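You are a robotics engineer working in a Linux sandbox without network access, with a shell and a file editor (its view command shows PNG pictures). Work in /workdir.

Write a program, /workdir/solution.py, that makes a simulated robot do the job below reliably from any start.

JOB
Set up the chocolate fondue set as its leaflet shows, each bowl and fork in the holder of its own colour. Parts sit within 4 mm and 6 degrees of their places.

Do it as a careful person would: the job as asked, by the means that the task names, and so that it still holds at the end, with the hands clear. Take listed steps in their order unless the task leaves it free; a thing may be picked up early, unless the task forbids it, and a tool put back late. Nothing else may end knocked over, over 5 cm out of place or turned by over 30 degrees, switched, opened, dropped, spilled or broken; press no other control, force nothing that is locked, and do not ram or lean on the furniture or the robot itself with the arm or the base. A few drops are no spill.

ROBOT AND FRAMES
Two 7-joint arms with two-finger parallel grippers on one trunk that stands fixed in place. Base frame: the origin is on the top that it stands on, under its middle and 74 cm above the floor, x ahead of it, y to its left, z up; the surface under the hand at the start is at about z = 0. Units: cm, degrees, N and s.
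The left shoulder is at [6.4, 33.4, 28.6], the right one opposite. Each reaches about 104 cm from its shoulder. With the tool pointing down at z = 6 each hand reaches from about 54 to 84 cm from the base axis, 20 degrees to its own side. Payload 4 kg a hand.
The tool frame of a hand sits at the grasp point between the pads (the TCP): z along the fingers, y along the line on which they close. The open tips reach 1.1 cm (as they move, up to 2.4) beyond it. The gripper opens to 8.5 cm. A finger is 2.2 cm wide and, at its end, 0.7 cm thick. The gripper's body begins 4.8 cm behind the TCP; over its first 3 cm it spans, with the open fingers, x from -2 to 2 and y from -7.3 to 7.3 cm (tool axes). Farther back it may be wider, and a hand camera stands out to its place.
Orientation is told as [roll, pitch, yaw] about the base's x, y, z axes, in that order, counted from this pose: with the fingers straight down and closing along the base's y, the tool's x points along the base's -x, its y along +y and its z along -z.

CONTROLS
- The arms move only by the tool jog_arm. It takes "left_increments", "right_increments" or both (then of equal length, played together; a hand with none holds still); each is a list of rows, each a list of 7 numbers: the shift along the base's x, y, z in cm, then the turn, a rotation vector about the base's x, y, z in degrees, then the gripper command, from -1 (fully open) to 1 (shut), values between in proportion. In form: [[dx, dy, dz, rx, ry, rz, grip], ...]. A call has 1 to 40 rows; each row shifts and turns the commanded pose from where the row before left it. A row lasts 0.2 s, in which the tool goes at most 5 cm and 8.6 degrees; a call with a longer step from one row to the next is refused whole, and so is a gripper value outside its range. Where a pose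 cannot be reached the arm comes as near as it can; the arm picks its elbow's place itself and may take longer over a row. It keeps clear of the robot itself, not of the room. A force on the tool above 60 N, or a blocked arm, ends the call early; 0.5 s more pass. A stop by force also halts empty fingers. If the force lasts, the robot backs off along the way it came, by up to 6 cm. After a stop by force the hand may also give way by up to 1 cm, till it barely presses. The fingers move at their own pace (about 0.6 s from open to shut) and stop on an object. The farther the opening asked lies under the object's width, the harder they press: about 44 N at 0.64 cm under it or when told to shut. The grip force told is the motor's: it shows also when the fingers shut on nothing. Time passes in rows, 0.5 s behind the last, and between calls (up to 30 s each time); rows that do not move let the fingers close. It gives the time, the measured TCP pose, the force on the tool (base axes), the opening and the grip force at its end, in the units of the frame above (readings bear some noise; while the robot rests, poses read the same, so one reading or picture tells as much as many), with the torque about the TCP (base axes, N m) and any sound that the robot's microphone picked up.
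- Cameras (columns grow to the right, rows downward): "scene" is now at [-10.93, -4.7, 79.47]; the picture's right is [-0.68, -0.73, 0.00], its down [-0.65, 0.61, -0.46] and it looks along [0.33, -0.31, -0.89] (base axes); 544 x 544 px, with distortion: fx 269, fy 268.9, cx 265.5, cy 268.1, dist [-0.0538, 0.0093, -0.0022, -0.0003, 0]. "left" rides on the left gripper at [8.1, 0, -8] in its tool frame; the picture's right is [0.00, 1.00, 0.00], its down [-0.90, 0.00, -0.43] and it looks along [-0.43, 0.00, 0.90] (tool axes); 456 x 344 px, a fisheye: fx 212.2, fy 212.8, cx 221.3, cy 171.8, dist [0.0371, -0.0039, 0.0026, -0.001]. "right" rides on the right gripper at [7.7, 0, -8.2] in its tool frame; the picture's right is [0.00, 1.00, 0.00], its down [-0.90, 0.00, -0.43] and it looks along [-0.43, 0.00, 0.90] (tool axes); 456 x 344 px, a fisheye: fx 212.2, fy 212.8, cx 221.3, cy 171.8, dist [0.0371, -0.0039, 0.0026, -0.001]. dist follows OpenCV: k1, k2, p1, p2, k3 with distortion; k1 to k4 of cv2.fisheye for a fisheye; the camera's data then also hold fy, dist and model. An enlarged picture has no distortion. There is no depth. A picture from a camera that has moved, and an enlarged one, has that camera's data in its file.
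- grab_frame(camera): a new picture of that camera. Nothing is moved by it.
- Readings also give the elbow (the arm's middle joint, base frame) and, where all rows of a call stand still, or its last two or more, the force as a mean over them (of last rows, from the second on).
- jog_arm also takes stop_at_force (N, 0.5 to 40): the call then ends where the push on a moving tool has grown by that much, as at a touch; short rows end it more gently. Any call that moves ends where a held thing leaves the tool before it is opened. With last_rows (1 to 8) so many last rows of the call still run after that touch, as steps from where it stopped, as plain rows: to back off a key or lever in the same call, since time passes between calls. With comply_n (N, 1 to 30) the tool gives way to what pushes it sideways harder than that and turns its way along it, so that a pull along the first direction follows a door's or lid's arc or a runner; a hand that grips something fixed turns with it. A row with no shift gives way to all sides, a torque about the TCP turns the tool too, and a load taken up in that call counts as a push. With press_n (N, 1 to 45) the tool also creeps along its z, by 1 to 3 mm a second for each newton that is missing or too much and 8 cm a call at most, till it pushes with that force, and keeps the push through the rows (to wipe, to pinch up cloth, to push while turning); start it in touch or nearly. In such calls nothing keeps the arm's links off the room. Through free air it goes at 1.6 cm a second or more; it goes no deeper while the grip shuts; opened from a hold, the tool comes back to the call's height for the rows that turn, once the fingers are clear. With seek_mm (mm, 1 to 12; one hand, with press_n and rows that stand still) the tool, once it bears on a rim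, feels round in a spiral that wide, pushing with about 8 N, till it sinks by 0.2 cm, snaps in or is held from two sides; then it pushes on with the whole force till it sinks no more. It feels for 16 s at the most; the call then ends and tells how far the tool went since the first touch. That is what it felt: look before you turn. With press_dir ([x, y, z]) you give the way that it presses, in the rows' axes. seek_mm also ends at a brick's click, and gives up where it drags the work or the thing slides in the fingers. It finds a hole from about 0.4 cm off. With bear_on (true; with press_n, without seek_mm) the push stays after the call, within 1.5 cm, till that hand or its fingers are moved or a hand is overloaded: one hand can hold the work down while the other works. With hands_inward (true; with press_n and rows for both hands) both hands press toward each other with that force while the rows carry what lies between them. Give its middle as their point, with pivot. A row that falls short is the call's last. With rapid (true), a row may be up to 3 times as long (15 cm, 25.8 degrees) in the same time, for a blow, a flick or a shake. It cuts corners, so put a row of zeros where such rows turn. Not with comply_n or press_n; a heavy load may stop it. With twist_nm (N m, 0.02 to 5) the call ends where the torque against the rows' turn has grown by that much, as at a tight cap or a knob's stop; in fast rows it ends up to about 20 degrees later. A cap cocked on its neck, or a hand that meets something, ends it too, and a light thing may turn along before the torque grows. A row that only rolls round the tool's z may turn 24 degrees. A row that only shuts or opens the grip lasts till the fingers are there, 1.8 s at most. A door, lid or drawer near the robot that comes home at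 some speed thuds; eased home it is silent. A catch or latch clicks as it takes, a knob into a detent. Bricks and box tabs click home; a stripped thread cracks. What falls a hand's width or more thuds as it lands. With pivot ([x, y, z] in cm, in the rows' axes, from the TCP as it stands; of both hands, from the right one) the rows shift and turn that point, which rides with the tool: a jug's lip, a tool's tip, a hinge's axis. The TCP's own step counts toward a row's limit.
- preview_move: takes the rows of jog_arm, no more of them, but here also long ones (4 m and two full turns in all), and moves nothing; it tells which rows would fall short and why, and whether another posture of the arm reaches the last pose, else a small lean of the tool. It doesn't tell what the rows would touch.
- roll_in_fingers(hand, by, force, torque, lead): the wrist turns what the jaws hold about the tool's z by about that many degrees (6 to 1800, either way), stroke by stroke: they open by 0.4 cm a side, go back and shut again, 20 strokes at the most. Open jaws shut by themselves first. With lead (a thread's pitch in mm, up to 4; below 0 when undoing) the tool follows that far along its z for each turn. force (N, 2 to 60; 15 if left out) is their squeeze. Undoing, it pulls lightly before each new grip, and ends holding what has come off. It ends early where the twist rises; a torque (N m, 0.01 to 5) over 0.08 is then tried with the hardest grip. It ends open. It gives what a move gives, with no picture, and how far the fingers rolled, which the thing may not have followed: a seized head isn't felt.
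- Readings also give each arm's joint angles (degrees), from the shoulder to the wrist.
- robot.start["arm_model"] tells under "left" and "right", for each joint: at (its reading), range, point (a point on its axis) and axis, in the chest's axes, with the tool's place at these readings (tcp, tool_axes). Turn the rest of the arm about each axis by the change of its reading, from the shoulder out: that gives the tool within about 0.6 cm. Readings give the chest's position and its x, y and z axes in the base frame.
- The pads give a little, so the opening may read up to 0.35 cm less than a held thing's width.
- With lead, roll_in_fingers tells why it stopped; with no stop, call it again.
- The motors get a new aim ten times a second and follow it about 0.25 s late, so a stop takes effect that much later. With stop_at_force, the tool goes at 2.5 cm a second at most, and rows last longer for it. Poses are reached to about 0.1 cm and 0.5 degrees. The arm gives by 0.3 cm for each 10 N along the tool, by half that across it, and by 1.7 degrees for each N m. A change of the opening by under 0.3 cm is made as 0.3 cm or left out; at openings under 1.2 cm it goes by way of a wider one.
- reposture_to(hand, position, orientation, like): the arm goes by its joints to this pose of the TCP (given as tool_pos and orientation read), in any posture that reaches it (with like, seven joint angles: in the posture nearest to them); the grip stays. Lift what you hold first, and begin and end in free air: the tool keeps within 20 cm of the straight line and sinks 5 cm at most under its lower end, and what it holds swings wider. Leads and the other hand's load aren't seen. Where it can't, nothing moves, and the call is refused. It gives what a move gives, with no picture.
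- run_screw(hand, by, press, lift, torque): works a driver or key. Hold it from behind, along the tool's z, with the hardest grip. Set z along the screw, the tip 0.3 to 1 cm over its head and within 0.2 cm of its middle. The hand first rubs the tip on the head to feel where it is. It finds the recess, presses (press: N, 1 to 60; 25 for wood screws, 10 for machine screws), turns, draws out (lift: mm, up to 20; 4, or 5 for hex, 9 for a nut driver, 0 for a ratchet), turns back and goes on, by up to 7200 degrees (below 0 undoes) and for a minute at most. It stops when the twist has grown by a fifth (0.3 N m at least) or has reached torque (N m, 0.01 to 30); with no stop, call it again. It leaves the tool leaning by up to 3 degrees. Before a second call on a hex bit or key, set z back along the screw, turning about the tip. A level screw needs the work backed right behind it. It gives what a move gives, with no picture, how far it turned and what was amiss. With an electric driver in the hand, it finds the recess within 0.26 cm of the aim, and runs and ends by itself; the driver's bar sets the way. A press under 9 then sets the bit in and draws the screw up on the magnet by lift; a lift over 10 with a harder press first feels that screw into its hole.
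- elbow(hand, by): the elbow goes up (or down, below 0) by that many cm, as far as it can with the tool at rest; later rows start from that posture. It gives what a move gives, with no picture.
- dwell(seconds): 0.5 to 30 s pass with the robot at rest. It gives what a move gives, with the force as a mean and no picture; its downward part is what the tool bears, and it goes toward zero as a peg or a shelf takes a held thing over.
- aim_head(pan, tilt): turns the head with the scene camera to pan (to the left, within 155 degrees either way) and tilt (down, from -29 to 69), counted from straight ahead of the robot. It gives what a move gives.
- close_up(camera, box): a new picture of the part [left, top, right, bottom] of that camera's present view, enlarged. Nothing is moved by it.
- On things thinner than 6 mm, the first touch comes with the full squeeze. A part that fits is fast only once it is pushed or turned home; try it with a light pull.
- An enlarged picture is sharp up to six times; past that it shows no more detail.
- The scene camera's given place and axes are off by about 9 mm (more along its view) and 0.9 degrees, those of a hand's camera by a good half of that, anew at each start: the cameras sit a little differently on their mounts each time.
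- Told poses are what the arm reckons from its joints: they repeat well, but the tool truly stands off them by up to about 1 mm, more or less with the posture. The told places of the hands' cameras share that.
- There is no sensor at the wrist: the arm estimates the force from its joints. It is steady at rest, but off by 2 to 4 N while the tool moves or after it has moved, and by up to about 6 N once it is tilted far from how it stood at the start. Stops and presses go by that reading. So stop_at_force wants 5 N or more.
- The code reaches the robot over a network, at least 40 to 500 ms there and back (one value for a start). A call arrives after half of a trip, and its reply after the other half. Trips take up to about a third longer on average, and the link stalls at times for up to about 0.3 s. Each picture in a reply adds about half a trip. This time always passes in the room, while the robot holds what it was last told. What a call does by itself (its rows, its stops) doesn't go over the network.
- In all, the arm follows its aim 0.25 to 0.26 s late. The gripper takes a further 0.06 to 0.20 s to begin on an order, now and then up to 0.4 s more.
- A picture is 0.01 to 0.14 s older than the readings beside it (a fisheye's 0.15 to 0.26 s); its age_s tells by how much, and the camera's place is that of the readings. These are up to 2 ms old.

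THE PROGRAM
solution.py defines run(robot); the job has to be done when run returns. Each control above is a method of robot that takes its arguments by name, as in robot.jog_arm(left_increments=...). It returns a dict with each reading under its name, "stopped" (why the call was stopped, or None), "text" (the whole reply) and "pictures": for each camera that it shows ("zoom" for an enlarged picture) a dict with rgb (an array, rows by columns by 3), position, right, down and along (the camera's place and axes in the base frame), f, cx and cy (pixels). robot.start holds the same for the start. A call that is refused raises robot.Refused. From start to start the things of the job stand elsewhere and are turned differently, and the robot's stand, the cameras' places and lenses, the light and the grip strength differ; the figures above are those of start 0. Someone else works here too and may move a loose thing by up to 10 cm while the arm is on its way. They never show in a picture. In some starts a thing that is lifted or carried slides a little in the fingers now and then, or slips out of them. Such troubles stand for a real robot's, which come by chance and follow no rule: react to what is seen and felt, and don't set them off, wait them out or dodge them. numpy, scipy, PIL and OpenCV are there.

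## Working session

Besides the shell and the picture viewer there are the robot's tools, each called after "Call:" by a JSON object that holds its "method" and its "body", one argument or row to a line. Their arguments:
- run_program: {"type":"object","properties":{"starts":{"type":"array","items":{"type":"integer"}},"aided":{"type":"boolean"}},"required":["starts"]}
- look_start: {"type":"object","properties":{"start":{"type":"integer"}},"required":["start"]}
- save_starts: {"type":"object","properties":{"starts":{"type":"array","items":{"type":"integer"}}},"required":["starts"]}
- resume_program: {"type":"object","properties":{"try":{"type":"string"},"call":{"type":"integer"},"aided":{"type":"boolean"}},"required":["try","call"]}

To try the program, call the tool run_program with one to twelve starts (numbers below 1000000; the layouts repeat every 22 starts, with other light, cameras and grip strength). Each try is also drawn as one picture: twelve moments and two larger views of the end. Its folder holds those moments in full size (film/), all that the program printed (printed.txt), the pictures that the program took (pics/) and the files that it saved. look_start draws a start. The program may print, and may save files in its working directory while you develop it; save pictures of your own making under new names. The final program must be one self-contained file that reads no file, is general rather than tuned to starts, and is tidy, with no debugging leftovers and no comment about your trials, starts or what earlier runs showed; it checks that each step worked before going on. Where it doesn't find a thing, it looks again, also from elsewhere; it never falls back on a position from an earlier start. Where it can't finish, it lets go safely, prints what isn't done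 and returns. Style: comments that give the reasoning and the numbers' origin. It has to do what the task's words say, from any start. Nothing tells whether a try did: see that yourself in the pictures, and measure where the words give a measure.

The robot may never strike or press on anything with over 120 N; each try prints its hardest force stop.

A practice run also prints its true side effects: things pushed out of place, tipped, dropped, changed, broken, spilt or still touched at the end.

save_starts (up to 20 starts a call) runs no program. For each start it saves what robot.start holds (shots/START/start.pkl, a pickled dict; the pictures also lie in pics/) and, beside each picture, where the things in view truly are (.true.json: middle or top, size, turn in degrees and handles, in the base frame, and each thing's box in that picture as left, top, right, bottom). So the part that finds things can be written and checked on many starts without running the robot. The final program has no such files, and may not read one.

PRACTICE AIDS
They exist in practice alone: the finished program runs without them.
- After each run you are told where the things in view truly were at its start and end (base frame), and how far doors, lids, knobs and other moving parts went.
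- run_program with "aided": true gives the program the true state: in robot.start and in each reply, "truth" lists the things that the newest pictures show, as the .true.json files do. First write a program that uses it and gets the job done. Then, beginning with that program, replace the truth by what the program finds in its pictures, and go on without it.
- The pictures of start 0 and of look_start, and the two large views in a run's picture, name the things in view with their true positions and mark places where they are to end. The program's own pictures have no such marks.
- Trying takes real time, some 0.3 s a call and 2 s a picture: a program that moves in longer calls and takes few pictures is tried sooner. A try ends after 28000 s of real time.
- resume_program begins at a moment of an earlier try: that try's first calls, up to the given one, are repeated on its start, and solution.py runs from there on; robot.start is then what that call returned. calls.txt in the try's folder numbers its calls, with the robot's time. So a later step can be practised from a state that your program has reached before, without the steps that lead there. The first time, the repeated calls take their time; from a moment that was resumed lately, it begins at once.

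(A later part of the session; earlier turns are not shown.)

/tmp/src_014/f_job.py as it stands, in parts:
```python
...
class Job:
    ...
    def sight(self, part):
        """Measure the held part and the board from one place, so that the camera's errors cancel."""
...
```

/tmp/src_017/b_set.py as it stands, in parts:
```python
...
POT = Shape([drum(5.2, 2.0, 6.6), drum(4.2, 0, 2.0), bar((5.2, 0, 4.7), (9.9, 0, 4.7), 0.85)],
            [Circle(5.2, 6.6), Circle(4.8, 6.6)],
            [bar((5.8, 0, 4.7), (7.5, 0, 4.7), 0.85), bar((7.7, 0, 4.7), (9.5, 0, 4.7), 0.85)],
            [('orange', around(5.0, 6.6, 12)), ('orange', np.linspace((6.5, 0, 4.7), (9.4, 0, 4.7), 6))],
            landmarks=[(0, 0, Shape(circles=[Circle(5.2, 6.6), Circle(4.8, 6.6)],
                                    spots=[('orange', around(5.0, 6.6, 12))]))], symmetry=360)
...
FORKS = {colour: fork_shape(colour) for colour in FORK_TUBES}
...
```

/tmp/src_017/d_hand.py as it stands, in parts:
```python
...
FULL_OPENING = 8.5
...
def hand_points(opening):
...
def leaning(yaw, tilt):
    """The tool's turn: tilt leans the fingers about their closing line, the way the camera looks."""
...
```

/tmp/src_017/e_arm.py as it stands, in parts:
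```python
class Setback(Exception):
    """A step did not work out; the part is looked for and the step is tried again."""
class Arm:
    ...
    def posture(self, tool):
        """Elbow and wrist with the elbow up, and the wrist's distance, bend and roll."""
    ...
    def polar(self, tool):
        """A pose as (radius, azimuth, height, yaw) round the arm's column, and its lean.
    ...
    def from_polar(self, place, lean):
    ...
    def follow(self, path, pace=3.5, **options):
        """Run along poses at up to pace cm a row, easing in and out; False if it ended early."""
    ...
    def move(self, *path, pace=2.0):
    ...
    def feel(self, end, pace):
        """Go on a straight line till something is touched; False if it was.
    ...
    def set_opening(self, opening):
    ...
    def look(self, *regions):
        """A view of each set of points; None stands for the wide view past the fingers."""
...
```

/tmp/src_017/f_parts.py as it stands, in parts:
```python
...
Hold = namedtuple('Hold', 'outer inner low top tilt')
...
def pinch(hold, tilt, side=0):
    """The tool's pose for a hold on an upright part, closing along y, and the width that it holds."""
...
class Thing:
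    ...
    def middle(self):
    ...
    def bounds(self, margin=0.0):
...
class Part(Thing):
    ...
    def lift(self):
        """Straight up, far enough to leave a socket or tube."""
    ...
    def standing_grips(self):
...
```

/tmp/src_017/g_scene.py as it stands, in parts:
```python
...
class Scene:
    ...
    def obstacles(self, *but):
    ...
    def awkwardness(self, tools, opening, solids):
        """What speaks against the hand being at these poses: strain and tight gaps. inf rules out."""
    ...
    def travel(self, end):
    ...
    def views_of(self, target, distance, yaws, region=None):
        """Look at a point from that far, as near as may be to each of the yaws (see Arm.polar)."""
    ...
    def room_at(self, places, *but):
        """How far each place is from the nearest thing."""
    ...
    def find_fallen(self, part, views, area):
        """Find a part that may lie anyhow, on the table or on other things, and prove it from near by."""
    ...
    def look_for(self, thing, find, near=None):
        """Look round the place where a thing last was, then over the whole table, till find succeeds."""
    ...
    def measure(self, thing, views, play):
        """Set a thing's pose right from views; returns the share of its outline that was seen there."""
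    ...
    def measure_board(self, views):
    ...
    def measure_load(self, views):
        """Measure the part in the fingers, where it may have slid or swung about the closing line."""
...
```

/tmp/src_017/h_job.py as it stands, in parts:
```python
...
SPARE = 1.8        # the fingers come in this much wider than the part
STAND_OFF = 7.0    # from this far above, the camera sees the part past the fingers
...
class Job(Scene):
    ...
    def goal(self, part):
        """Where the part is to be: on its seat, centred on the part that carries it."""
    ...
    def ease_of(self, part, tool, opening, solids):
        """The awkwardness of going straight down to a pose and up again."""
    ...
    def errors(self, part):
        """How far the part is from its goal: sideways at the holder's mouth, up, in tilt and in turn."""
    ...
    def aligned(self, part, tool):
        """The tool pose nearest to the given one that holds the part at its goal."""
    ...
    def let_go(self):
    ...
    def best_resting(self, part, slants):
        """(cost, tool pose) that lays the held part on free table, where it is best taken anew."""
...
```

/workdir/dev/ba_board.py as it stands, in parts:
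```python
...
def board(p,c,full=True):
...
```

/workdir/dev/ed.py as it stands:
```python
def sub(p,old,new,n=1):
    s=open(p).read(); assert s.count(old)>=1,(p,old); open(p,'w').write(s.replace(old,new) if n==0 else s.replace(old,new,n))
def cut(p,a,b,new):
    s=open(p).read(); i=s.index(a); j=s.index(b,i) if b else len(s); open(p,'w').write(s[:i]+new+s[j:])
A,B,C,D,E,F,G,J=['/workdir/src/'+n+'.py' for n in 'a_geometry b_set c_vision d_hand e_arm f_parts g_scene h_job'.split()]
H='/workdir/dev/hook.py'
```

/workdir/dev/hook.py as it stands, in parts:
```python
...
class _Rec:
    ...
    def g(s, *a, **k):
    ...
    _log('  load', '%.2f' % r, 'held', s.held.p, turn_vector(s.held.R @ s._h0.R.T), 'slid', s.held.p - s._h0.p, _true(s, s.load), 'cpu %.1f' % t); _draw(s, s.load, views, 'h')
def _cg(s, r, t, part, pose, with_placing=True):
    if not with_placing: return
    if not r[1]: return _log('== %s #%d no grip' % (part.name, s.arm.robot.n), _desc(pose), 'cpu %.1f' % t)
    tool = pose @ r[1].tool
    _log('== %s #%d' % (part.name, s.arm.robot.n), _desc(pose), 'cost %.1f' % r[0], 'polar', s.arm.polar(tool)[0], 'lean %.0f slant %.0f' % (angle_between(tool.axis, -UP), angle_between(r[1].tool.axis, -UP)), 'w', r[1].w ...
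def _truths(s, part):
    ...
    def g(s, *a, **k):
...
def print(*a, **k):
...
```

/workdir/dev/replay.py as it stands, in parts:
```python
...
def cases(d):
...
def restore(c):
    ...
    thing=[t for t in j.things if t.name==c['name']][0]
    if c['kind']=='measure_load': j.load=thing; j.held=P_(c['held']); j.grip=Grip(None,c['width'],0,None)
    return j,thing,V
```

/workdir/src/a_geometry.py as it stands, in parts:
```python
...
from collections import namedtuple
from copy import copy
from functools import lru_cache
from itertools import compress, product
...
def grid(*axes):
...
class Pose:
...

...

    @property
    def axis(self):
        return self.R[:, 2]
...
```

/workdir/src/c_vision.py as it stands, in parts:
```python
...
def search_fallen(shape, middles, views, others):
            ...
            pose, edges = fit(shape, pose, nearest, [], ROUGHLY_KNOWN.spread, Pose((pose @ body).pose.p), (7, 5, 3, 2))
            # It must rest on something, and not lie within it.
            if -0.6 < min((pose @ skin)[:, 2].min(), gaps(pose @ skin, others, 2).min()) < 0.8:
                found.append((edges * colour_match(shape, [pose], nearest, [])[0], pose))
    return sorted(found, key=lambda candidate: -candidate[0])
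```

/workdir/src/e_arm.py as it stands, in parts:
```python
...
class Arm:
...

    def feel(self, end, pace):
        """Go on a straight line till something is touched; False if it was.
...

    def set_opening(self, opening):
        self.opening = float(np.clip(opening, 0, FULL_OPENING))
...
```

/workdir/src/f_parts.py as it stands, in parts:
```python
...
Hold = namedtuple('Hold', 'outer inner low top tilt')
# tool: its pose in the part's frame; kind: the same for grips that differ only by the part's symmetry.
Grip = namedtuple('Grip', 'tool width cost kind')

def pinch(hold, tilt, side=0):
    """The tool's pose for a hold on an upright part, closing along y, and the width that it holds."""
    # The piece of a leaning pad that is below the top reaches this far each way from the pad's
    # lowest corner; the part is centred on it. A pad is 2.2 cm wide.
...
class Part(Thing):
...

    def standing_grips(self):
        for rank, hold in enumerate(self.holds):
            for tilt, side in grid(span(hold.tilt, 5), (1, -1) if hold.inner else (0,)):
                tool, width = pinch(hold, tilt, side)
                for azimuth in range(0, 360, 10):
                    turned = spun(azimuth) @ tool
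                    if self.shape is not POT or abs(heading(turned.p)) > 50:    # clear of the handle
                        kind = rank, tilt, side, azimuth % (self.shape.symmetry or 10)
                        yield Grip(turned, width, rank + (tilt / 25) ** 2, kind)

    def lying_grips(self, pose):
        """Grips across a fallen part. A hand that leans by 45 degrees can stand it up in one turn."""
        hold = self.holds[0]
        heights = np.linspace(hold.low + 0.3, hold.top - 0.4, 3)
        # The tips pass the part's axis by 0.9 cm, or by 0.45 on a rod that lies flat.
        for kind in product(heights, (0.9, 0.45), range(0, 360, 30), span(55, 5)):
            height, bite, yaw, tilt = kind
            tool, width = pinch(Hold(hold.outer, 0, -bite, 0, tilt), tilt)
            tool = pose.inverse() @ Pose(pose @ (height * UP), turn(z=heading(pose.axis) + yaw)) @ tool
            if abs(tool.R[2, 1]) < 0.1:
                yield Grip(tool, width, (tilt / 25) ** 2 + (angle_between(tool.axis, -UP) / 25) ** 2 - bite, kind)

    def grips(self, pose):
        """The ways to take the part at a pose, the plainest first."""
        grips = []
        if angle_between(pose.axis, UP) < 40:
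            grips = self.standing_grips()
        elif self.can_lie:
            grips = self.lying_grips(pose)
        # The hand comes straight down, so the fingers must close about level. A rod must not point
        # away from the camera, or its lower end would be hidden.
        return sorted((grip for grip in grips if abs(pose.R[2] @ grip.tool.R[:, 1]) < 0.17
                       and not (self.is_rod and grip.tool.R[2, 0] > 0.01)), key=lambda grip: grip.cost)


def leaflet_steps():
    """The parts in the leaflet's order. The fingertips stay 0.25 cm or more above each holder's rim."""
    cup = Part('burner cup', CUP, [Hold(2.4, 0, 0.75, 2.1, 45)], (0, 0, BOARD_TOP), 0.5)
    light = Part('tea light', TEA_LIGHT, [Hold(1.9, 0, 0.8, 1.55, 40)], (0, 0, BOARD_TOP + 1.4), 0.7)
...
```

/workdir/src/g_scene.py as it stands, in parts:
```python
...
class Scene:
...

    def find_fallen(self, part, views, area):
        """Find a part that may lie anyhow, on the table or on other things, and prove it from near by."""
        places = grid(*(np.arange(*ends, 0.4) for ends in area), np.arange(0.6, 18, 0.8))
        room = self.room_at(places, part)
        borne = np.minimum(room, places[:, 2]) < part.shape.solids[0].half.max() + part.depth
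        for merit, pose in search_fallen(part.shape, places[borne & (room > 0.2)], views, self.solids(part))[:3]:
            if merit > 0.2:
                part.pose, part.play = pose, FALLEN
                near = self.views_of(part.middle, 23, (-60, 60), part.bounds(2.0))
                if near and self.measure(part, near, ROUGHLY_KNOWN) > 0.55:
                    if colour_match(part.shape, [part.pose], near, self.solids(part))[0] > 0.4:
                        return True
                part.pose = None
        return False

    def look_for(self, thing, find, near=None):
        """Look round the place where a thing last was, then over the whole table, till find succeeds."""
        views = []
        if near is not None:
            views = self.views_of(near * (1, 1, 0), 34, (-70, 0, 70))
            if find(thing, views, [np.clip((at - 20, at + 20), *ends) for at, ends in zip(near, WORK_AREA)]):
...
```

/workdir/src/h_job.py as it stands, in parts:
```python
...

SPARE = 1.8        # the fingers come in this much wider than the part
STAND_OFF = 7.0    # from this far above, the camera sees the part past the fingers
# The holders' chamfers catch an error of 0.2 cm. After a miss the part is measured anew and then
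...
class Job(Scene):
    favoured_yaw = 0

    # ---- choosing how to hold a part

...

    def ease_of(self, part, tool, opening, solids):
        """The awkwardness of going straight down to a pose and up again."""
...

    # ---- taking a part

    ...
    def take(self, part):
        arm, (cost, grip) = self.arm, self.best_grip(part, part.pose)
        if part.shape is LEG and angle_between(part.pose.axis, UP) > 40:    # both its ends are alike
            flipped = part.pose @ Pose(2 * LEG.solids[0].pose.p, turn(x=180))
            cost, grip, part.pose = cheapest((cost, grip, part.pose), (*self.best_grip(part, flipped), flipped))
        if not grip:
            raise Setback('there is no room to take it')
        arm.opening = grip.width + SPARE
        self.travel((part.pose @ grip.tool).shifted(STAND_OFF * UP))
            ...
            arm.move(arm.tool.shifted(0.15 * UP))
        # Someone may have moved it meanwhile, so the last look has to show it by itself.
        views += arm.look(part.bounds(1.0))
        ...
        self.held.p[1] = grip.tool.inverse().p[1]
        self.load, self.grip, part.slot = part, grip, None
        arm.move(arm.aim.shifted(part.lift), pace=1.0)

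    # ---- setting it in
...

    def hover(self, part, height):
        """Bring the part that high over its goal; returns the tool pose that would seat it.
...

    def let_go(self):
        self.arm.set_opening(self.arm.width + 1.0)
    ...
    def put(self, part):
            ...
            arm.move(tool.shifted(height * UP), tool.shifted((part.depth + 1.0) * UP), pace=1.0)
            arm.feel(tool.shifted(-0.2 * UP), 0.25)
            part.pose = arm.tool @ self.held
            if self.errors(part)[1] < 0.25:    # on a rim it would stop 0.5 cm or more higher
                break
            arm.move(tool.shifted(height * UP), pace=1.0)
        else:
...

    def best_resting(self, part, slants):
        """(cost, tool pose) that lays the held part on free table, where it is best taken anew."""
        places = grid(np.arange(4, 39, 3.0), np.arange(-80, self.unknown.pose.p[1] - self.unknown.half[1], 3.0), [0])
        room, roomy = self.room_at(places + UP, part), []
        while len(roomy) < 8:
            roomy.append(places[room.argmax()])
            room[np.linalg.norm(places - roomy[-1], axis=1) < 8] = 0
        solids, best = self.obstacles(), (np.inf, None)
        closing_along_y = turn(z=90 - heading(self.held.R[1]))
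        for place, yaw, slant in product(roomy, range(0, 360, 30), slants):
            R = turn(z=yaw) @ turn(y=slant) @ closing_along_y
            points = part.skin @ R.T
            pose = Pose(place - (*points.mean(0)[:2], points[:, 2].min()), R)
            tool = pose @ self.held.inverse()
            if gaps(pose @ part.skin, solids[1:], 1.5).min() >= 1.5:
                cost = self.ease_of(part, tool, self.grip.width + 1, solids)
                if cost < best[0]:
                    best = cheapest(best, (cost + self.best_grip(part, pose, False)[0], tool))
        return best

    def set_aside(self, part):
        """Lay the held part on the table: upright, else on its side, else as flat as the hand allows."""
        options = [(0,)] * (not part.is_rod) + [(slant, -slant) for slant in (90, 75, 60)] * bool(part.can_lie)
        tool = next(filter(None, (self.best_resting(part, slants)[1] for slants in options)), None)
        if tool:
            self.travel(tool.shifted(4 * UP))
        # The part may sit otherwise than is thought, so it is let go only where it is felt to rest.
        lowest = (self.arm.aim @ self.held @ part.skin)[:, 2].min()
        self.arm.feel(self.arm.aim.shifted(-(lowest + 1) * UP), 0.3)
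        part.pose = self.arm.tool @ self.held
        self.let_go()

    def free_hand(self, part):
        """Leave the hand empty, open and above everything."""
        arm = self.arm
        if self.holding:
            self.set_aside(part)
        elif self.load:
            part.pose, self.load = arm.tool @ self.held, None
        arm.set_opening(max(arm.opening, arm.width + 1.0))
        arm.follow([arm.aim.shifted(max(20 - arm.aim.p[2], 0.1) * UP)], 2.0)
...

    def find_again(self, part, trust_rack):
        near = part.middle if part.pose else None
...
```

View /tmp/a.png

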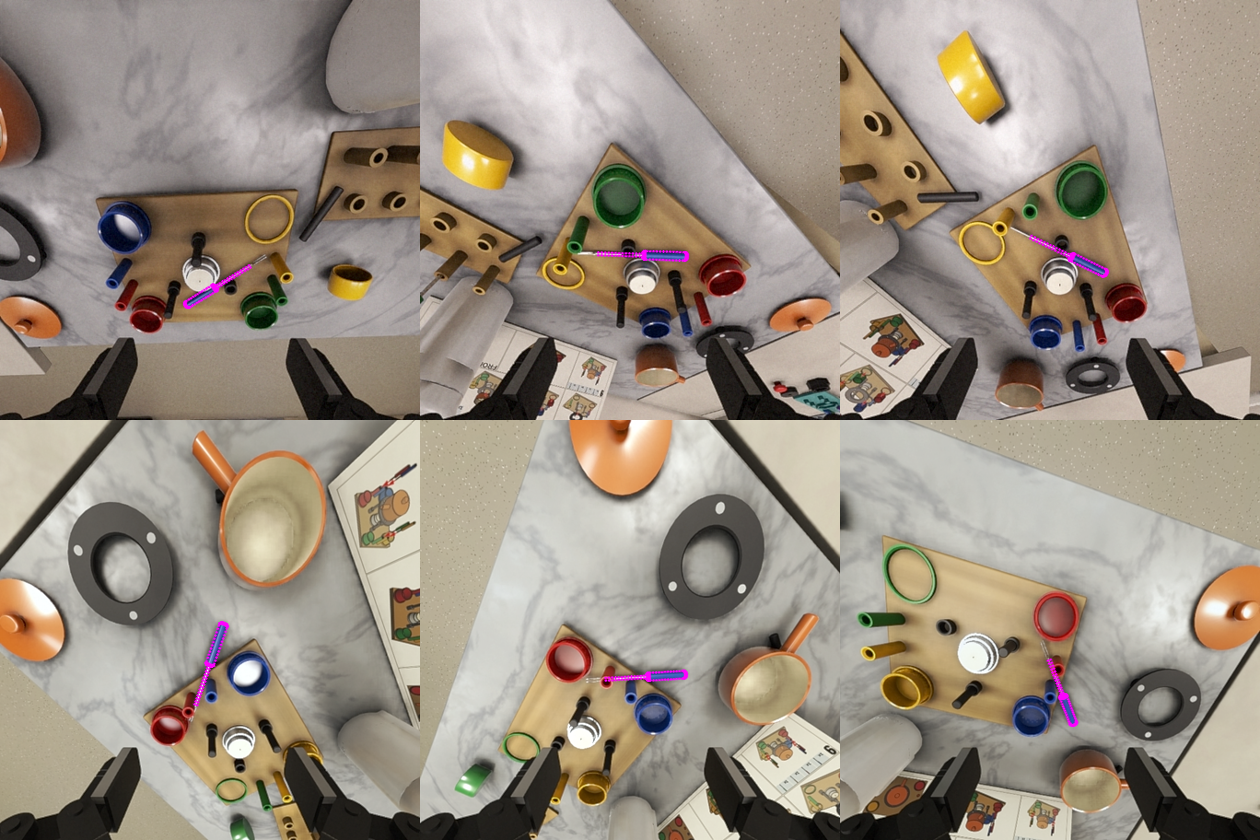

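```bash
cd /workdir; python3 - <<'E'
import sys; sys.path.insert(0,'dev')
from ed import *
sub(C,'''            # It must rest on something, and not lie within it.
            if -0.6 < min((pose @ skin)[:, 2].min(), gaps(pose @ skin, others, 2).min()) < 0.8:
''','''            lowest = (pose @ skin)[:, 2].min()
            if lowest > -0.6 and min(lowest, *gaps(pose @ skin, others, 1)) < 0.8:    # it rests on something
''')
cut(G,"    def find_fallen(","    def look_for(",'''    def find_fallen(self, part, views, area):
        """Find a part that may lie anyhow, on the table or on other things, and prove it from near by."""
        places, others, tried = grid(*(np.arange(*ends, 0.5) for ends in area), np.arange(0.6, 18, 0.8)), self.solids(part), []
        if self.leaflet.pose:    # its drawings show the parts too
            places = places[(self.leaflet.solids[0].distance(places) > 2.5) | (places[:, 2] < 3)]
        # The true pose has a merit of 0.4 to 0.9, from near by too; shadows and wood reach 0.35.
        for merit, part.pose in search_fallen(part.shape, places, views, others):
            if merit > 0.25 and len(tried) < 3 and all(np.linalg.norm(part.middle - place) > 4 for place in tried):
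                tried.append(part.middle)
                near = self.views_of(part.middle, 23, (-60, 60), part.bounds(2.0))
                nearby = places[np.linalg.norm(places - part.middle, axis=1) < 4]
                found = search_fallen(part.shape, nearby, near, others) if near else []
                if found and found[0][0] > 0.4:
                    part.pose, part.play = found[0][1], FALLEN
                    if self.measure(part, near, ROUGHLY_KNOWN) > WELL_SEEN:
                        return True
        part.pose = None
        return False

''')
cut(F,"# tool: its pose in the part's frame","\n\ndef pinch",'''# tool: its pose in the part's frame; kind: the same for grips that differ only by the part's symmetry;
# opening: that of the fingers as they come in; way: the direction in which the hand leaves.
Grip = namedtuple('Grip', 'tool width opening cost kind way', defaults=(UP,))
''')
cut(F,"    @property\n    def lift(self):","\n\ndef leaflet_steps",'''    def standing_grips(self):
        for rank, hold in enumerate(self.holds):
            for tilt, side in grid(span(hold.tilt, 5), (1, -1) if hold.inner else (0,)):
                tool, width = pinch(hold, tilt, side)
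                for azimuth in range(0, 360, 10):
                    turned = spun(azimuth) @ tool
                    if self.shape is not POT or abs(heading(turned.p)) > 50:    # clear of the handle
                        kind = rank, tilt, side, azimuth % (self.shape.symmetry or 10)
                        yield Grip(turned, width, width + 1.8, rank + (tilt / 25) ** 2, kind)

    def lying_grips(self, pose):
        """Grips across a fallen part. A hand that leans by 45 degrees can stand it up in one turn."""
        for rod in self.shape.rods:
            heights = rod.pose.p[2] + np.array([-0.7, 0, 0.7]) * rod.half[2]
            # The tips pass the part's axis by 0.9 cm, by 0.4 on a rod that lies flat, and by none
            # on a thick part. Beside something tall the hand also tips sideways.
            for kind in product(heights, (0.9, 0.4) if self.is_rod else (0.9, 0), range(0, 360, 30), span(54, 9), (0, 12, -12)):
                height, bite, yaw, tilt, roll = kind
                tool, width = pinch(Hold(rod.half[0], 0, -bite, 0, tilt), tilt)
                frame = Pose(pose @ (height * UP), turn(z=heading(pose.axis) + yaw) @ turn(x=roll))
                tool = pose.inverse() @ frame @ tool
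                if abs(tool.R[2, 1]) < 0.1:
                    cost = (tilt / 25) ** 2 + (angle_between(tool.axis, -UP) / 25) ** 2 + abs(roll) / 4 - bite
                    yield Grip(tool, width, width + 1.1, cost - height / 10, kind)

    def grips(self, pose):
        """The ways to take the part at a pose, the plainest first."""
        grips = []
        if angle_between(pose.axis, UP) < 40:
            # The fingers close about level, and a rod's lower end points the camera's way to be seen.
            grips = [grip for grip in self.standing_grips() if abs(pose.R[2] @ grip.tool.R[:, 1]) < 0.17
                     and not (self.is_rod and grip.tool.R[2, 0] > 0.01)]
        elif self.can_lie:
            grips = self.lying_grips(pose)
        return sorted(grips, key=lambda grip: grip.cost)
''')
sub(J,"SPARE = 1.8        # the fingers come in this much wider than the part\n","")
sub(J,"STAND_OFF = 7.0    # from this far above, the camera sees the part past the fingers","STAND_OFF = 7.0    # from this far off, the camera sees the part past the fingers")
sub(J,"    favoured_yaw = 0\n","    favoured_yaw = 0\n    way_out = None    # the pose to back out to, while the hand is down between things\n")
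cut(J,"    def ease_of(","    # ---- taking a part",'''    def ease_of(self, tool, opening, solids, way=UP):
        """The awkwardness of coming straight to a pose and leaving again."""
        tools = [tool] + [tool.shifted(0.5 * UP + far * way) for far in (2.2, 4.8, 7.5)]
        return self.awkwardness(tools, opening, solids) + abs(self.arm.polar(tool)[0][3] - self.favoured_yaw) / 200

    def best_placing(self, part, held, width):
        """(cost, tool pose) of the easiest way to hold the part at its goal."""
        # A hand that lies flatter than 60 degrees sees the board too obliquely. A rod has to point
        # the camera's way, to be measured, and a fork has to be held by its handle.
        if angle_between(held.axis, -UP) > 60 or part.is_rod and (held.axis[0] > 0.2 or width < 1):
            return np.inf, None
        solids = self.obstacles(part)
        tools = [self.goal(part) @ spun(angle) @ held.inverse() for angle in range(0, 360, part.shape.symmetry or 10)]
        return cheapest(*((self.ease_of(tool, width + 1, solids), tool) for tool in tools))

    def ways_out(self, part, pose):
        """The directions in which a part can be drawn away, the steepest first."""
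        if angle_between(pose.axis, UP) < 40:
            return [pose.axis if angle_between(pose.axis, UP) > 10 else UP]
        solids, points = self.obstacles(part), pose @ part.skin
        ways = [UP] + [turn(z=heading(pose.axis) + azimuth) @ turn(y=slope) @ UP
                       for slope in (35, 75) for azimuth in range(0, 360, 45)]
        least = np.minimum(gaps(points, solids, 1), 0) - 0.25
        return [way for way in ways
                if (gaps(np.vstack([points + 0.5 * UP + far * way for far in range(9)]), solids, 1) > least).all()]

    def best_grip(self, part, pose, with_placing=True):
        """(cost, grip) of the grip that is easiest at both ends.

        One that takes the part but does not suit the goal is the last resort: the part is then
        set aside and taken anew.
        """
        solids, ways, placings, best = self.obstacles(part), self.ways_out(part, pose), {}, (np.inf, None)
        for grip in part.grips(pose):
            tool = pose @ grip.tool
            if grip.cost + placings.get(grip.kind, 0) >= best[0] or self.awkwardness([tool], grip.opening, solids) >= best[0]:
                continue
            for way in ways:
                cost = grip.cost + 10 * (1 - way[2]) + self.ease_of(tool, grip.opening, solids, way)
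                if cost < best[0]:
                    if with_placing and grip.kind not in placings:
                        placings[grip.kind] = min(40, self.best_placing(part, grip.tool.inverse(), grip.width)[0])
                    best = cheapest(best, (cost + placings.get(grip.kind, 0), grip._replace(way=way)))
                if cost < np.inf:
                    break
        return best

''')
cut(J,"        arm.opening = grip.width + SPARE","        # Someone may have moved it meanwhile",'''        arm.opening, off = grip.opening, 0.5 * UP + (STAND_OFF - 0.5) * grip.way
        self.travel((part.pose @ grip.tool).shifted(off))
        views = arm.look(part.bounds(1.5))
        if self.measure(part, views, part.play) < WELL_SEEN:
            raise Setback('it is not where it was')
        tool = part.pose @ grip.tool
        self.way_out = tool.shifted(off)
        arm.move(self.way_out)
        # A lying rod leaves 0.6 cm under its axis, so the tips feel for what it lies on.
        deeper = 0.3 if part.is_rod and part.play is FALLEN else 0
        if not arm.feel(tool.shifted(0.5 * UP), tool.shifted(-deeper * UP), pace=0.5):
            if arm.tool.p[2] - tool.p[2] > deeper:
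                raise Setback('the fingers met something')
            arm.move(arm.tool.shifted(0.15 * UP))
''')
sub(J,'''        self.load, self.grip, part.slot = part, grip, None
        arm.move(arm.aim.shifted(part.lift), pace=1.0)
''','''        self.load, self.grip, self.way_out, part.slot = part, grip, None, None
        # A standing part is lifted 2 cm more than a socket or tube is deep.
        far = STAND_OFF if part.play is FALLEN else part.depth + 1.5
        arm.move(arm.aim.shifted(0.5 * UP), arm.aim.shifted(0.5 * UP + far * grip.way), pace=1.0)
''')
cut(E,"    def feel(","    def set_opening",'''    def feel(self, *path, pace):
        """Go along poses till something is touched; False if it was.

        The force reading errs by up to 4 N in motion, so 7 N is the lightest sure touch.
        """
        return self.follow(path, pace, stop_at_force=7)

''')
cut(J,"    def hover(","    def let_go",'''    def sight(self, part):
        """Measure the held part and the board from one place, so that the camera's errors cancel.

        Returns the tool's pose, or None if the board is not where it was.
        """
        part.pose = self.arm.aim @ self.held
        views = self.arm.look(part.bounds(1.5), None)
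        if not self.holding or self.measure_load(views[:1]) < SEEN:
            raise Setback('it is not seen in the fingers')
        return views[0].tool if self.measure_board(views) > SEEN else None

    def hover(self, part, height):
        """Bring the part that high over its goal; returns the tool pose that would seat it."""
        for _ in range(4):
            cost, tool = self.best_placing(part, self.held, self.grip.width)
            if cost == np.inf:
                raise Setback('it cannot be set in as it is held')
            self.travel(tool.shifted(height * UP))
            tool = self.sight(part)
            sideways, _, tilt, _ = self.errors(part)
            if not tool:
                self.look_for(self.board, self.find_standing, self.board.middle)
            elif sideways < 0.6 and tilt < 3:
                return self.aligned(part, tool)
        raise Setback('it does not come over its holder')

    def has_sunk_in(self, part):
        part.pose = self.arm.tool @ self.held
        if self.errors(part)[1] > 0.25:    # on a rim it stops 0.5 cm or more higher
            return False
        # A fork can also glance off and sink beside its tube, 1 cm or more from the middle.
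        return part.shape not in FORKS.values() or self.sight(part) and self.errors(part)[0] < 0.6

''')
sub(J,'''            arm.feel(tool.shifted(-0.2 * UP), 0.25)
            part.pose = arm.tool @ self.held
            if self.errors(part)[1] < 0.25:    # on a rim it would stop 0.5 cm or more higher
                break
''','''            arm.feel(tool.shifted(-0.2 * UP), pace=0.25)
            if self.has_sunk_in(part):
                break
''')
cut(J,"    def best_resting(","    def find_again",'''    def best_resting(self, part, slants):
        """(cost, tool pose) that lays the held part on free table, where it is best taken anew."""
        # Well inside the table's edges, and where the hand can lean any way.
        places = grid(np.arange(10, 37, 2.0), np.arange(-76, self.unknown.pose.p[1] - self.unknown.half[1], 2.0), [0])
        merit = np.minimum(self.room_at(places + UP, part), 10) - np.linalg.norm(places - self.arm.aim.p, axis=1) / 30
        roomy, solids, best = [], self.obstacles(), (np.inf, None)
        while len(roomy) < 8:
            roomy.append(places[merit.argmax()])
            merit[np.linalg.norm(places - roomy[-1], axis=1) < 7] = -np.inf
        closing_along_y = turn(z=90 - heading(self.held.R[1]))
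        hand = self.held.inverse() @ hand_points(self.grip.width)
        for place, yaw, slant in product(roomy, range(0, 360, 30), slants):
            R = turn(z=yaw) @ turn(y=slant) @ closing_along_y
            points = part.skin @ R.T
            # Where the fingertips reach lower than the part, it drops that last bit.
            drop = max(0, points[:, 2].min() - (hand @ R[2]).min() + 0.25)
            pose = Pose(place - (*points.mean(0)[:2], points[:, 2].min()), R)
            tool = pose.shifted(drop * UP) @ self.held.inverse()
            if drop < 1 and gaps(pose @ part.skin, solids[1:], 1.5).min() >= 1.5:
                cost = self.ease_of(tool, self.grip.width + 1, solids)
                if cost < best[0]:
                    best = cheapest(best, (cost + self.best_grip(part, pose, False)[0], tool))
        return best

    def set_aside(self, part):
        """Lay the held part on the table: upright, else on its side, else as flat as the hand allows."""
        options = [(0,)] * (not part.is_rod) + [(slant, -slant) for slant in (90, 75, 60)] * bool(part.can_lie)
        tool = next(filter(None, (self.best_resting(part, slants)[1] for slants in options)), None)
        if tool:
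            with suppress(Setback):
                self.travel(tool.shifted(4 * UP))
        # The part may sit otherwise than is thought, so it is let go only where it is felt to rest.
        lowest = (self.arm.aim @ self.held @ part.skin)[:, 2].min()
        if self.holding:
            self.arm.feel(self.arm.aim.shifted(-(lowest + 1) * UP), pace=0.3)
        part.pose = self.arm.tool @ self.held
        self.let_go()

    def free_hand(self, part):
        """Leave the hand empty, open and above everything."""
        arm = self.arm
        if self.holding:
            self.set_aside(part)
        elif self.load:
            part.pose, self.load = arm.tool @ self.held, None
        arm.set_opening(max(arm.opening, arm.width + 1.0))
        if self.way_out:
            arm.follow([arm.aim.shifted(0.5 * UP), self.way_out], 1.0)
        arm.follow([arm.aim.shifted(max(20 - arm.aim.p[2], 0.1) * UP)], 2.0)
        arm.set_opening(FULL_OPENING)
        self.way_out = None

''')
sub(A,"from copy import copy\n","from contextlib import suppress\nfrom copy import copy\n")
sub('dev/replay.py',"Grip(None,c['width'],0,None)","Grip(None,c['width'],0,0,None)")
sub(H,"'w', r[1].width,","'w', r[1].width, 'way', r[1].way,")
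E
cat > /tmp/feas.py <<'E'
"random resting forks round the finished set: how many can be taken"
import sys;sys.path.insert(0,'/workdir/dev')
from replay import *
rng=np.random.default_rng(int(sys.argv[1])); N=int(sys.argv[2]); from collections import Counter; R=Counter()
for d in sys.argv[3:]:
    c=[c for c in cases(d) if c['kind']=='measure_load' and c['name']=='yellow fork'][0]
    j,t,V=restore(c); j.load=None; S=j.obstacles(t); del c,V
    n=0
    while n<N:
        xy=j.board.pose.p[:2]+rng.uniform(-20,20,2); yaw=rng.uniform(0,360)
        if not 5<xy[0]<42: continue
        best=None
        for tilt in [90,*range(45,136,5)]:
            R_=turn(z=yaw)@turn(y=tilt)
            for z in np.arange(0.6,best[0]-0.05 if best else 7,0.2):
                p=Pose(np.r_[xy,z]-R_[:,2]*11.5,R_)
                if (p@t.skin)[:,2].min()>-0.05 and gaps(p@t.skin,S[1:],1).min()>-0.05: best=z,p;break
        if not best: continue
        n+=1; p=t.pose=best[1]; t0=time.time(); cost,g=j.best_grip(t,p); k='none' if not g else 'direct' if j.best_placing(t,g.tool.inverse(),g.width)[0]<np.inf else 'aside'
        R[k]+=1; loc=j.board.pose.inverse()@p
        if k!='direct': print(d[9:],k,'%.0fs'%(time.time()-t0),'handle',(loc@(12.5*UP)).round(1),'foot',loc.p.round(1),*(['%.0f'%cost,np.array(g.kind),g.way.round(1)] if g else []),flush=True)
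print(R)
E
(python3 /tmp/feas.py 1 12 017_start7 017_start9 > /tmp/f1 &  python3 /tmp/feas.py 2 12 017_start8 017_start11 > /tmp/f2; wait); cat /tmp/f1 /tmp/f2 | sed 's/  */ /g'
```

```text
7 aside 1s handle [ 1.1 18.8 2.3] foot [-6.4 9.3 5.5] 48 [ 7.81 0.9 180. 45. 0. ] [0. 0. 1.]
7 aside 1s handle [-7.1 12.5 5.3] foot [-3. 0.7 5.3] 50 [ 14.21 0.9 180. 54. -12. ] [-0.2 0.5 0.8]
7 aside 1s handle [ -2.7 -14.1 2. ] foot [ 7.5 -21.2 1. ] 50 [ 3.69 0.9 0. -18. -12. ] [0. 0. 1.]
7 none 1s handle [-11.9 -10.5 0.5] foot [-11.9 2. 0.5]
7 aside 1s handle [-7.8 -0.7 3.5] foot [-20. 0.8 1.3] 54 [ 5.75 0.4 0. -18. 12. ] [-0.5 -0.4 0.8]
7 aside 1s handle [ -8. -13.8 1.3] foot [-19.8 -11.5 4.5] 52 [ 3.69 0.9 180. 18. 0. ] [0. 0. 1.]
7 aside 2s handle [ -0. -16. 1.7] foot [ 8.1 -8.1 7. ] 49 [ 14.21 0.9 180. 45. 0. ] [0. 0. 1.]
7 aside 1s handle [11.8 4.1 1.8] foot [2.4 9.5 8.1] 52 [ 14.21 0.4 180. 45. 0. ] [0. 0. 1.]
7 aside 1s handle [-19.4 1.4 1. ] foot [-7.3 -1.7 2.1] 66 [ 7.81 0.9 180. -18. 12. ] [0. 0. 1.]
7 none 1s handle [ 4.2 -10.4 2.8] foot [-2.3 -0. 4.9]
7 none 1s handle [ 0.4 -0.6 5.3] foot [ 0.2 11.9 5.3]
9 none 1s handle [-14.4 12.1 1.8] foot [-9.9 21.9 8.1]
9 aside 1s handle [ 11.7 -13.2 2.3] foot [ 8.2 -3. 8.5] 51 [ 14.21 0.9 180. 45. 0. ] [0. 0. 1.]
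9 aside 1s handle [-11.8 -17.5 0.5] foot [-19.5 -7.5 0.5] 45 [ 14.21 0.4 180. 45. 0. ] [0. 0. 1.]
9 aside 1s handle [13.6 15.2 0.6] foot [25.9 12.9 0.6] 51 [ 3.69 0.4 0. -9. 0. ] [0. 0. 1.]
9 aside 2s handle [ -9.7 -20.4 1.7] foot [ -2.8 -11.4 7. ] 49 [ 10.49 0.9 180. 54. 0. ] [0. 0. 1.]
9 aside 1s handle [ 8.7 14.1 3. ] foot [10.4 5.4 11.9] 54 [ 14.21 0.4 180. 54. 0. ] [0. 0. 1.]
9 none 1s handle [-11. 4.7 2.1] foot [-15.2 16.5 2.1]
9 aside 0s handle [-9.9 11.6 4.4] foot [-12.6 1.2 10.7] 87 [ 3.69 0.9 0. 45. 0. ] [0. 0. 1.]
9 aside 2s handle [ 13.5 -18.4 1.8] foot [ 8.4 -8.3 7. ] 50 [ 7.81 0.9 180. 45. 0. ] [0. 0. 1.]
9 aside 1s handle [-13.9 -4. 1. ] foot [ -8.9 -15.4 2.1] 64 [14.21 0.4 0. 27. 0. ] [0. 0. 1.]
9 aside 1s handle [ 6.8 -12.3 5.1] foot [ 16.1 -19.5 0.8] 45 [ 3.69 0.9 0. -9. 0. ] [0. 0. 1.]
Counter({'aside': 17, 'none': 5, 'direct': 2})
8 aside 1s handle [-8.9 -9.3 5.3] foot [-14.1 2.1 5.3] 45 [ 7.81 0.9 180. 45. 0. ] [0. 0. 1.]
8 aside 1s handle [-12.1 -17.2 0.5] foot [ -9.8 -29.5 0.5] 55 [5.75 0.4 0. 9. 0. ] [0. 0. 1.]
8 none 1s handle [6.8 3.5 2.9] foot [-0.2 -6.8 3.9]
8 aside 1s handle [ 4.4 17.9 0.5] foot [ 9.1 29.5 0.5] 52 [7.81 0.4 0. 0. 0. ] [0. 0. 1.]
8 aside 1s handle [ -4.5 -11.9 4.9] foot [ 2.4 -21.3 0.6] 49 [5.75 0.9 0. 9. 0. ] [0. 0. 1.]
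8 aside 2s handle [ 0.2 14.7 2. ] foot [-2.2 26.9 0.9] 50 [ 7.81 0.9 0. -18. -12. ] [0. 0. 1.]
8 aside 1s handle [-8.8 16.9 1.3] foot [ 3.6 15. 1.3] 53 [ 5.75 0.9 0. -18. 12. ] [0. 0. 1.]
8 aside 1s handle [-12.8 14.1 1.2] foot [-7.8 25.5 2.3] 87 [ 3.69 0.4 0. 45. -12. ] [0. 0. 1.]
8 none 1s handle [1.2 3. 3.1] foot [-6.9 12. 6.3]
8 aside 1s handle [-3.7 14.9 1.8] foot [ 5.5 23.4 0.7] 51 [3.69 0.9 0. 0. 0. ] [0. 0. 1.]
11 aside 1s handle [-2.9 -5.8 3. ] foot [ 8.3 -10.4 6.2] 77 [ 5.75 0.9 0. 27. 0. ] [-0.1 -0.6 0.8]
11 aside 1s handle [ 16.3 -19.4 0.7] foot [ 5.2 -13.7 0.7] 45 [ 14.21 0.4 180. 45. 0. ] [0. 0. 1.]
11 aside 1s handle [-15. 1.4 0.6] foot [-26.7 -3. 0.6] 47 [ 3.69 0.4 180. 27. 0. ] [0. 0. 1.]
11 aside 1s handle [-19.1 -2.1 0.6] foot [-24. 9.4 0.6] 53 [3.69 0.4 0. 0. 0. ] [0. 0. 1.]
11 aside 1s handle [ 10.7 -15.9 2.4] foot [ 5.7 -6.3 8.6] 50 [ 12.35 0.9 180. 54. 0. ] [0. 0. 1.]
11 aside 1s handle [ 17.1 -18.3 0.7] foot [ 5.4 -22.5 0.7] 45 [ 14.21 0.4 180. 45. 0. ] [0. 0. 1.]
11 none 1s handle [ -1.1 -17.1 1.5] foot [ 1.9 -5.1 3.6]
11 none 1s handle [1.2 5.6 3. ] foot [-5.3 -4.6 6.2]
11 aside 2s handle [-19.2 3.8 0.9] foot [-7.4 -0.1 2. ] 46 [ 10.49 0.9 180. 45. 0. ] [0. 0. 1.]
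11 aside 1s handle [-17.2 -5. 0.6] foot [-29.7 -5.5 0.6] 56 [3.69 0.4 0. 9. 0. ] [0. 0. 1.]
11 none 1s handle [ 4.7 -19.6 0.7] foot [ 3.3 -32. 0.7]
11 aside 1s handle [ 0.3 -19.1 1. ] foot [ 10.9 -12.5 2.1] 61 [ 5.75 0.4 0. 9. -12. ] [0. 0. 1.]
Counter({'aside': 17, 'none': 5, 'direct': 2})
```

```bash
cd /workdir; python3 - <<'E'
import sys; sys.path.insert(0,'dev')
from ed import *
sub(J,"    def best_grip(self, part, pose, with_placing=True):","    def best_grip(self, part, pose, placings):")
sub(J,'''        set aside and taken anew.
        """
        solids, ways, placings, best = self.obstacles(part), self.ways_out(part, pose), {}, (np.inf, None)
''','''        set aside and taken anew. placings keeps the cost at the goal for each kind of grip.
        """
        solids, ways, best = self.obstacles(part), self.ways_out(part, pose), (np.inf, None)
''')
sub(J,"if with_placing and grip.kind not in placings:","if grip.kind not in placings:")
sub(J,"placings.get(grip.kind, 0), grip._replace","placings[grip.kind], grip._replace")
sub(J,"self.best_grip(part, part.pose)","self.best_grip(part, part.pose, {})")
sub(J,"self.best_grip(part, flipped)","self.best_grip(part, flipped, {})")
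sub(J,"roomy, solids, best = [], self.obstacles(), (np.inf, None)","roomy, solids, placings, best = [], self.obstacles(), {}, (np.inf, None)")
sub(J,"self.best_grip(part, pose, False)","self.best_grip(part, pose, placings)")
sub(H,'''def _cg(s, r, t, part, pose, with_placing=True):
    if not with_placing: return
''','''def _cg(s, r, t, part, pose, placings):
    if s.load: return
''')
E
cat > /tmp/asd.py <<'E'
"set-aside chains offline"
import sys;sys.path.insert(0,'/workdir/dev')
from replay import *
rng=np.random.default_rng(0)
for d in sys.argv[2:]:
  for c in cases(d):
    if c['kind']!='measure_load' or not re.search(sys.argv[1],c['name']) or c['name']==globals().get('last'): continue
    last=c['name']
    for rep in range(2):
        j,t,V=restore(c); j.load=None; j.arm.aim=V[0].tool; S=j.obstacles(t)
        while True:
            R_=turn(z=rng.uniform(0,360))@turn(y=90); p=Pose(np.r_[rng.uniform(12,40),rng.uniform(-70,-10),t.radius]-R_@t.shape.solids[0].pose.p,R_)
            if gaps(p@t.skin,S[1:],1).min()>0.9: break
        out=[]
        for k in range(4):
            t.pose=p; j.load=None; t0=time.time(); cost,g=j.best_grip(t,p,{})
            if not g: out.append('none'); break
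            ok=j.best_placing(t,g.tool.inverse(),g.width)[0]
            out.append('take %.0f %s %.0fs'%(cost,np.array(g.kind).round(1),time.time()-t0))
            if ok<np.inf: out.append('PLACE %.1f'%ok); break
            j.load,j.grip,j.held=t,g,g.tool.inverse(); t0=time.time()
            for sl in [(0,)]*(not t.is_rod)+[(s,-s) for s in (90,75,60)]:
                cst,tool=j.best_resting(t,sl)
                if tool: break
            if not tool: out.append('no rest'); break
            p=tool@j.held; p=p.shifted(-UP*(p@t.skin)[:,2].min()); out.append('rest %d %.0f %s %.0fs'%(sl[0],cst,p.p[:2].round(),time.time()-t0))
        print(d[9:],t.name,' | '.join(out),flush=True)
E
(python3 /tmp/asd.py 'leg [13]|cup|blue|green bowl' 017_start7 > /tmp/f1 &  python3 /tmp/asd.py 'leg 2|tea|yellow|green fork' 017_start8 > /tmp/f2; wait); cat /tmp/f1 /tmp/f2 | sed 's/  */ /g'
```

```text
Still running in the background as job /tmp/bash_jobs.1000/6fae2aa03782 (pid 4821).
```

```bash
cat /tmp/f1 /tmp/f2 | sed 's/  */ /g'; kill -- -$(cat /tmp/bash_jobs.1000/6fae2aa03782/pid)
```

```text
7 burner cup take 46 [ 0.6 0.9 180. 36. 0. ] 1s | rest 90 15 [ 31. -67.] 13s | take 15 [ 1.6 0. 0. -54. 12. ] 3s | PLACE 2.3
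7 burner cup take 46 [ 1.6 0.9 180. 36. 0. ] 2s | rest 90 15 [ 31. -67.] 11s | take 15 [ 1.6 0. 0. -54. 12. ] 2s | PLACE 2.3
7 leg 1 none
7 leg 1 take 50 [ 1.4 0.4 180. 27. 0. ] 0s | rest 90 9 [ 39. -66.] 15s | take 9 [ 6.1 0.4 0. -36. 0. ] 0s | PLACE 0.0
7 leg 3 take 46 [ 6.1 0.4 180. 36. 0. ] 1s | rest 90 10 [ 39. -66.] 12s | take 9 [ 6.1 0.4 0. -36. 0. ] 0s | PLACE 0.1
7 leg 3 take 51 [ 1.4 0.4 180. 18. 0. ] 0s | rest 90 10 [ 39. -66.] 17s | take 9 [ 6.1 0.4 0. -36. 0. ] 0s | PLACE 0.1
7 blue bowl take 68 [ 0.8 0.9 0. 18. 0. ] 0s | rest 90 11 [ 27. -77.] 21s | take 11 [ 2.5 0. 0. -45. 0. ] 3s | PLACE 1.2
7 blue bowl take 52 [ 0.8 0.9 0. -18. 12. ] 1s | rest 90 11 [ 27. -77.] 11s | take 11 [ 2.5 0. 0. -45. 0. ] 3s | PLACE 1.2
7 green bowl take 53 [ 0.8 0. 180. 45. -12. ] 0s | rest 90 10 [ 23. -77.] 13s | take 10 [ 2.5 0.9 0. -36. 0. ] 2s | PLACE 1.1
7 green bowl take 46 [ 0.8 0.9 180. 36. 0. ] 2s | rest 90 10 [ 23. -77.] 23s | take 10 [ 2.5 0.9 0. -36. 0. ] 3s | PLACE 1.1
7 blue fork take 46 [ 5.8 0.4 180. 45. 0. ] 2s | rest 90 8 [ 44. -71.] 77s | take 7 [ 14.2 0.4 0. -36. 0. ] 3s | PLACE 0.3
7 blue fork take 45 [ 14.2 0.4 180. 45. 0. ] 3s | rest 90 8 [ 44. -71.] 46s | take 7 [ 14.2 0.4 0. -36. 0. ] 1s | PLACE 0.3
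8 tea light take 48 [ 1.2 0. 180. 45. 0. ] 1s | rest 0 6 [ 30. -76.] 2s | take 3 [ 0 15 0 0] 1s | PLACE 2.5
8 tea light take 46 [ 1.2 0.9 180. 36. 0. ] 2s | rest 90 15 [ 31. -76.] 20s | take 14 [ 1.2 0. 0. -45. 0. ] 3s | PLACE 4.5
8 leg 2 take 46 [ 6.1 0.4 180. 36. 0. ] 0s | rest 90 9 [ 39. -70.] 26s | take 8 [ 6.1 0.4 0. -36. 0. ] 0s | PLACE 0.2
8 leg 2 take 54 [1.4 0.4 0. 0. 0. ] 0s | rest 90 9 [ 39. -70.] 25s | take 8 [ 6.1 0.4 0. -36. 0. ] 0s | PLACE 0.2
8 yellow bowl take 46 [ 2.5 0.9 180. 36. 0. ] 2s | rest 90 45 [ 21. -57.] 25s | take 45 [ 2.5 0.9 180. 45. 0. ] 1s | rest 90 45 [ 21. -57.] 20s | take 45 [ 2.5 0.9 180. 45. 0. ] 1s | rest 90 45 [ 21. -57.] 25s | take 45 [ 2.5 0.9 180. 45. 0. ] 2s | rest 90 45 [ 21. -57.] 28s
8 yellow bowl take 45 [ 2.5 0.9 180. 45. 0. ] 2s | rest 90 45 [ 21. -57.] 26s | take 45 [ 2.5 0.9 180. 45. 0. ] 2s | rest 90 45 [ 21. -57.] 21s | take 45 [ 2.5 0.9 180. 45. 0. ] 1s | rest 90 45 [ 21. -57.] 23s | take 45 [ 2.5 0.9 180. 45. 0. ] 1s | rest 90 45 [ 21. -57.] 27s
8 yellow fork take 48 [ 5.8 0.4 180. 27. 0. ] 1s | rest 90 45 [ 11. -46.] 54s | take 45 [ 14.2 0.4 180. 45. 0. ] 1s | rest 90 45 [ 11. -46.] 31s | take 45 [ 14.2 0.4 180. 45. 0. ] 1s | rest 90 45 [ 11. -46.] 30s | take 45 [ 14.2 0.4 180. 45. 0. ] 1s | rest 90 45 [ 11. -46.] 30s
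8 yellow fork take 45 [ 14.2 0.4 180. 45. 0. ] 1s | rest 90 45 [ 11. -46.] 30s | take 45 [ 14.2 0.4 180. 45. 0. ] 1s | rest 90 45 [ 11. -46.] 29s | take 45 [ 14.2 0.4 180. 45. 0. ] 1s | rest 90 45 [ 11. -46.] 29s | take 45 [ 14.2 0.4 180. 45. 0. ] 1s | rest 90 45 [ 11. -46.] 30s
```

```bash
cd /workdir; cat > /tmp/mp.py <<'E'
import sys;sys.path.insert(0,'/workdir/dev')
from replay import *
c=cases('017_start8')[0]; j,t,V=restore(c); a=j.arm
for tilt,z in ((-36,2),(-45,2),(-30,2),(36,15),(45,15),(54,15),(60,15)):
    print('tilt',tilt,'z',z,' yaw 0..150')
    for r in (18,24,30,36,42,48):
        row=[]
        for yaw in range(0,151,30):
            tool=a.from_polar((r,-30,z,yaw),leaning(0,tilt)); e,w,far,bend,roll=a.posture(tool)
            terms=dict(n=(29-far)/3.5,f=(far-65)/6,s=(22-bend)/12,b=(bend-100)/10,r=(abs(roll)-110)/35,c=(20-np.linalg.norm((w-a.shoulder)[:2]))/6,e=(-5-e[0])/4)
            k=max(terms,key=terms.get); row.append('%s%4.1f'%(k,terms[k]) if terms[k]>0 else '  .  ')
        print('  r',r,' '.join(row))
E
python3 /tmp/mp.py
```

```text
tilt -36 z 2  yaw 0..150
  r 18 n 7.8 n 5.6 n 3.1 r 1.7 r 1.9 r 1.9
  r 24 n 6.6 n 4.8 n 2.1 r 2.0 r 1.7 r 1.8
  r 30 n 4.9 n 3.4 r 1.7 r 1.7 r 1.6 r 1.7
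  r 36 n 3.2 n 1.9 r 1.9 r 1.4 r 1.4 r 1.7
  r 42 r 2.0 r 1.9 r 1.4 r 1.1 r 1.3 r 1.6
  r 48 r 2.0 r 1.7 r 1.1 r 0.9 r 1.1 r 1.5
tilt -45 z 2  yaw 0..150
  r 18 e 6.7 n 4.9 n 2.3 r 1.8 r 1.9 r 1.9
  r 24 n 6.8 n 4.6 n 1.6 r 2.0 r 1.8 r 1.8
  r 30 b 6.5 n 3.6 r 1.5 r 1.8 r 1.6 r 1.8
  r 36 n 4.0 n 2.4 r 1.9 r 1.5 r 1.5 r 1.7
  r 42 n 2.4 r 1.6 r 1.7 r 1.3 r 1.3 r 1.6
  r 48 r 2.0 r 1.9 r 1.4 r 1.1 r 1.1 r 1.5
tilt -30 z 2  yaw 0..150
  r 18 n 7.6 n 5.7 n 3.5 r 1.6 r 1.9 r 1.9
  r 24 n 5.9 n 4.5 n 2.3 r 1.9 r 1.7 r 1.8
  r 30 n 4.1 n 3.1 r 1.8 r 1.6 r 1.5 r 1.7
  r 36 n 2.4 r 1.7 r 1.7 r 1.3 r 1.3 r 1.6
  r 42 r 2.0 r 1.9 r 1.2 r 1.0 r 1.2 r 1.6
  r 48 r 2.0 r 1.3 r 0.7 r 0.8 r 1.1 r 1.5
tilt 36 z 15  yaw 0..150
  r 18   .     .     .   n 0.3 n 2.2 n 4.0
  r 24   .     .     .     .   n 1.3 n 3.5
  r 30   .     .     .     .   n 0.1 n 2.4
  r 36   .     .     .     .     .   n 1.1
  r 42   .     .     .     .     .     .  
  r 48 b 0.8 b 0.2   .     .     .     .  
tilt 45 z 15  yaw 0..150
  r 18   .     .     .     .   n 2.0 n 4.3
  r 24   .     .     .     .   n 1.3 n 4.1
  r 30   .     .     .     .   n 0.2 n 3.2
  r 36   .     .     .     .     .   n 2.0
  r 42 b 0.9 b 0.3   .     .     .   n 0.6
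  r 48 b 2.2 b 1.4   .     .     .     .  
tilt 54 z 15  yaw 0..150
  r 18   .     .     .     .   n 1.8 n 4.3
  r 24   .     .     .     .   n 1.1 n 4.4
  r 30   .     .     .     .   n 0.2 n 3.8
  r 36 b 0.9 b 0.4   .     .     .   n 2.7
  r 42 b 2.0 b 1.3   .     .     .   n 1.3
  r 48 b 4.2 b 2.7 b 0.4   .     .     .  
tilt 60 z 15  yaw 0..150
  r 18   .     .     .     .   n 1.5 n 4.1
  r 24   .     .     .     .   n 1.0 n 4.4
  r 30 b 0.5 b 0.1   .     .   n 0.1 n 4.0
  r 36 b 1.5 b 1.0   .     .     .   n 3.0
  r 42 b 2.8 b 2.0 b 0.2   .     .   n 1.7
  r 48 b 5.1 b 3.7 b 1.0   .     .   n 0.2
```

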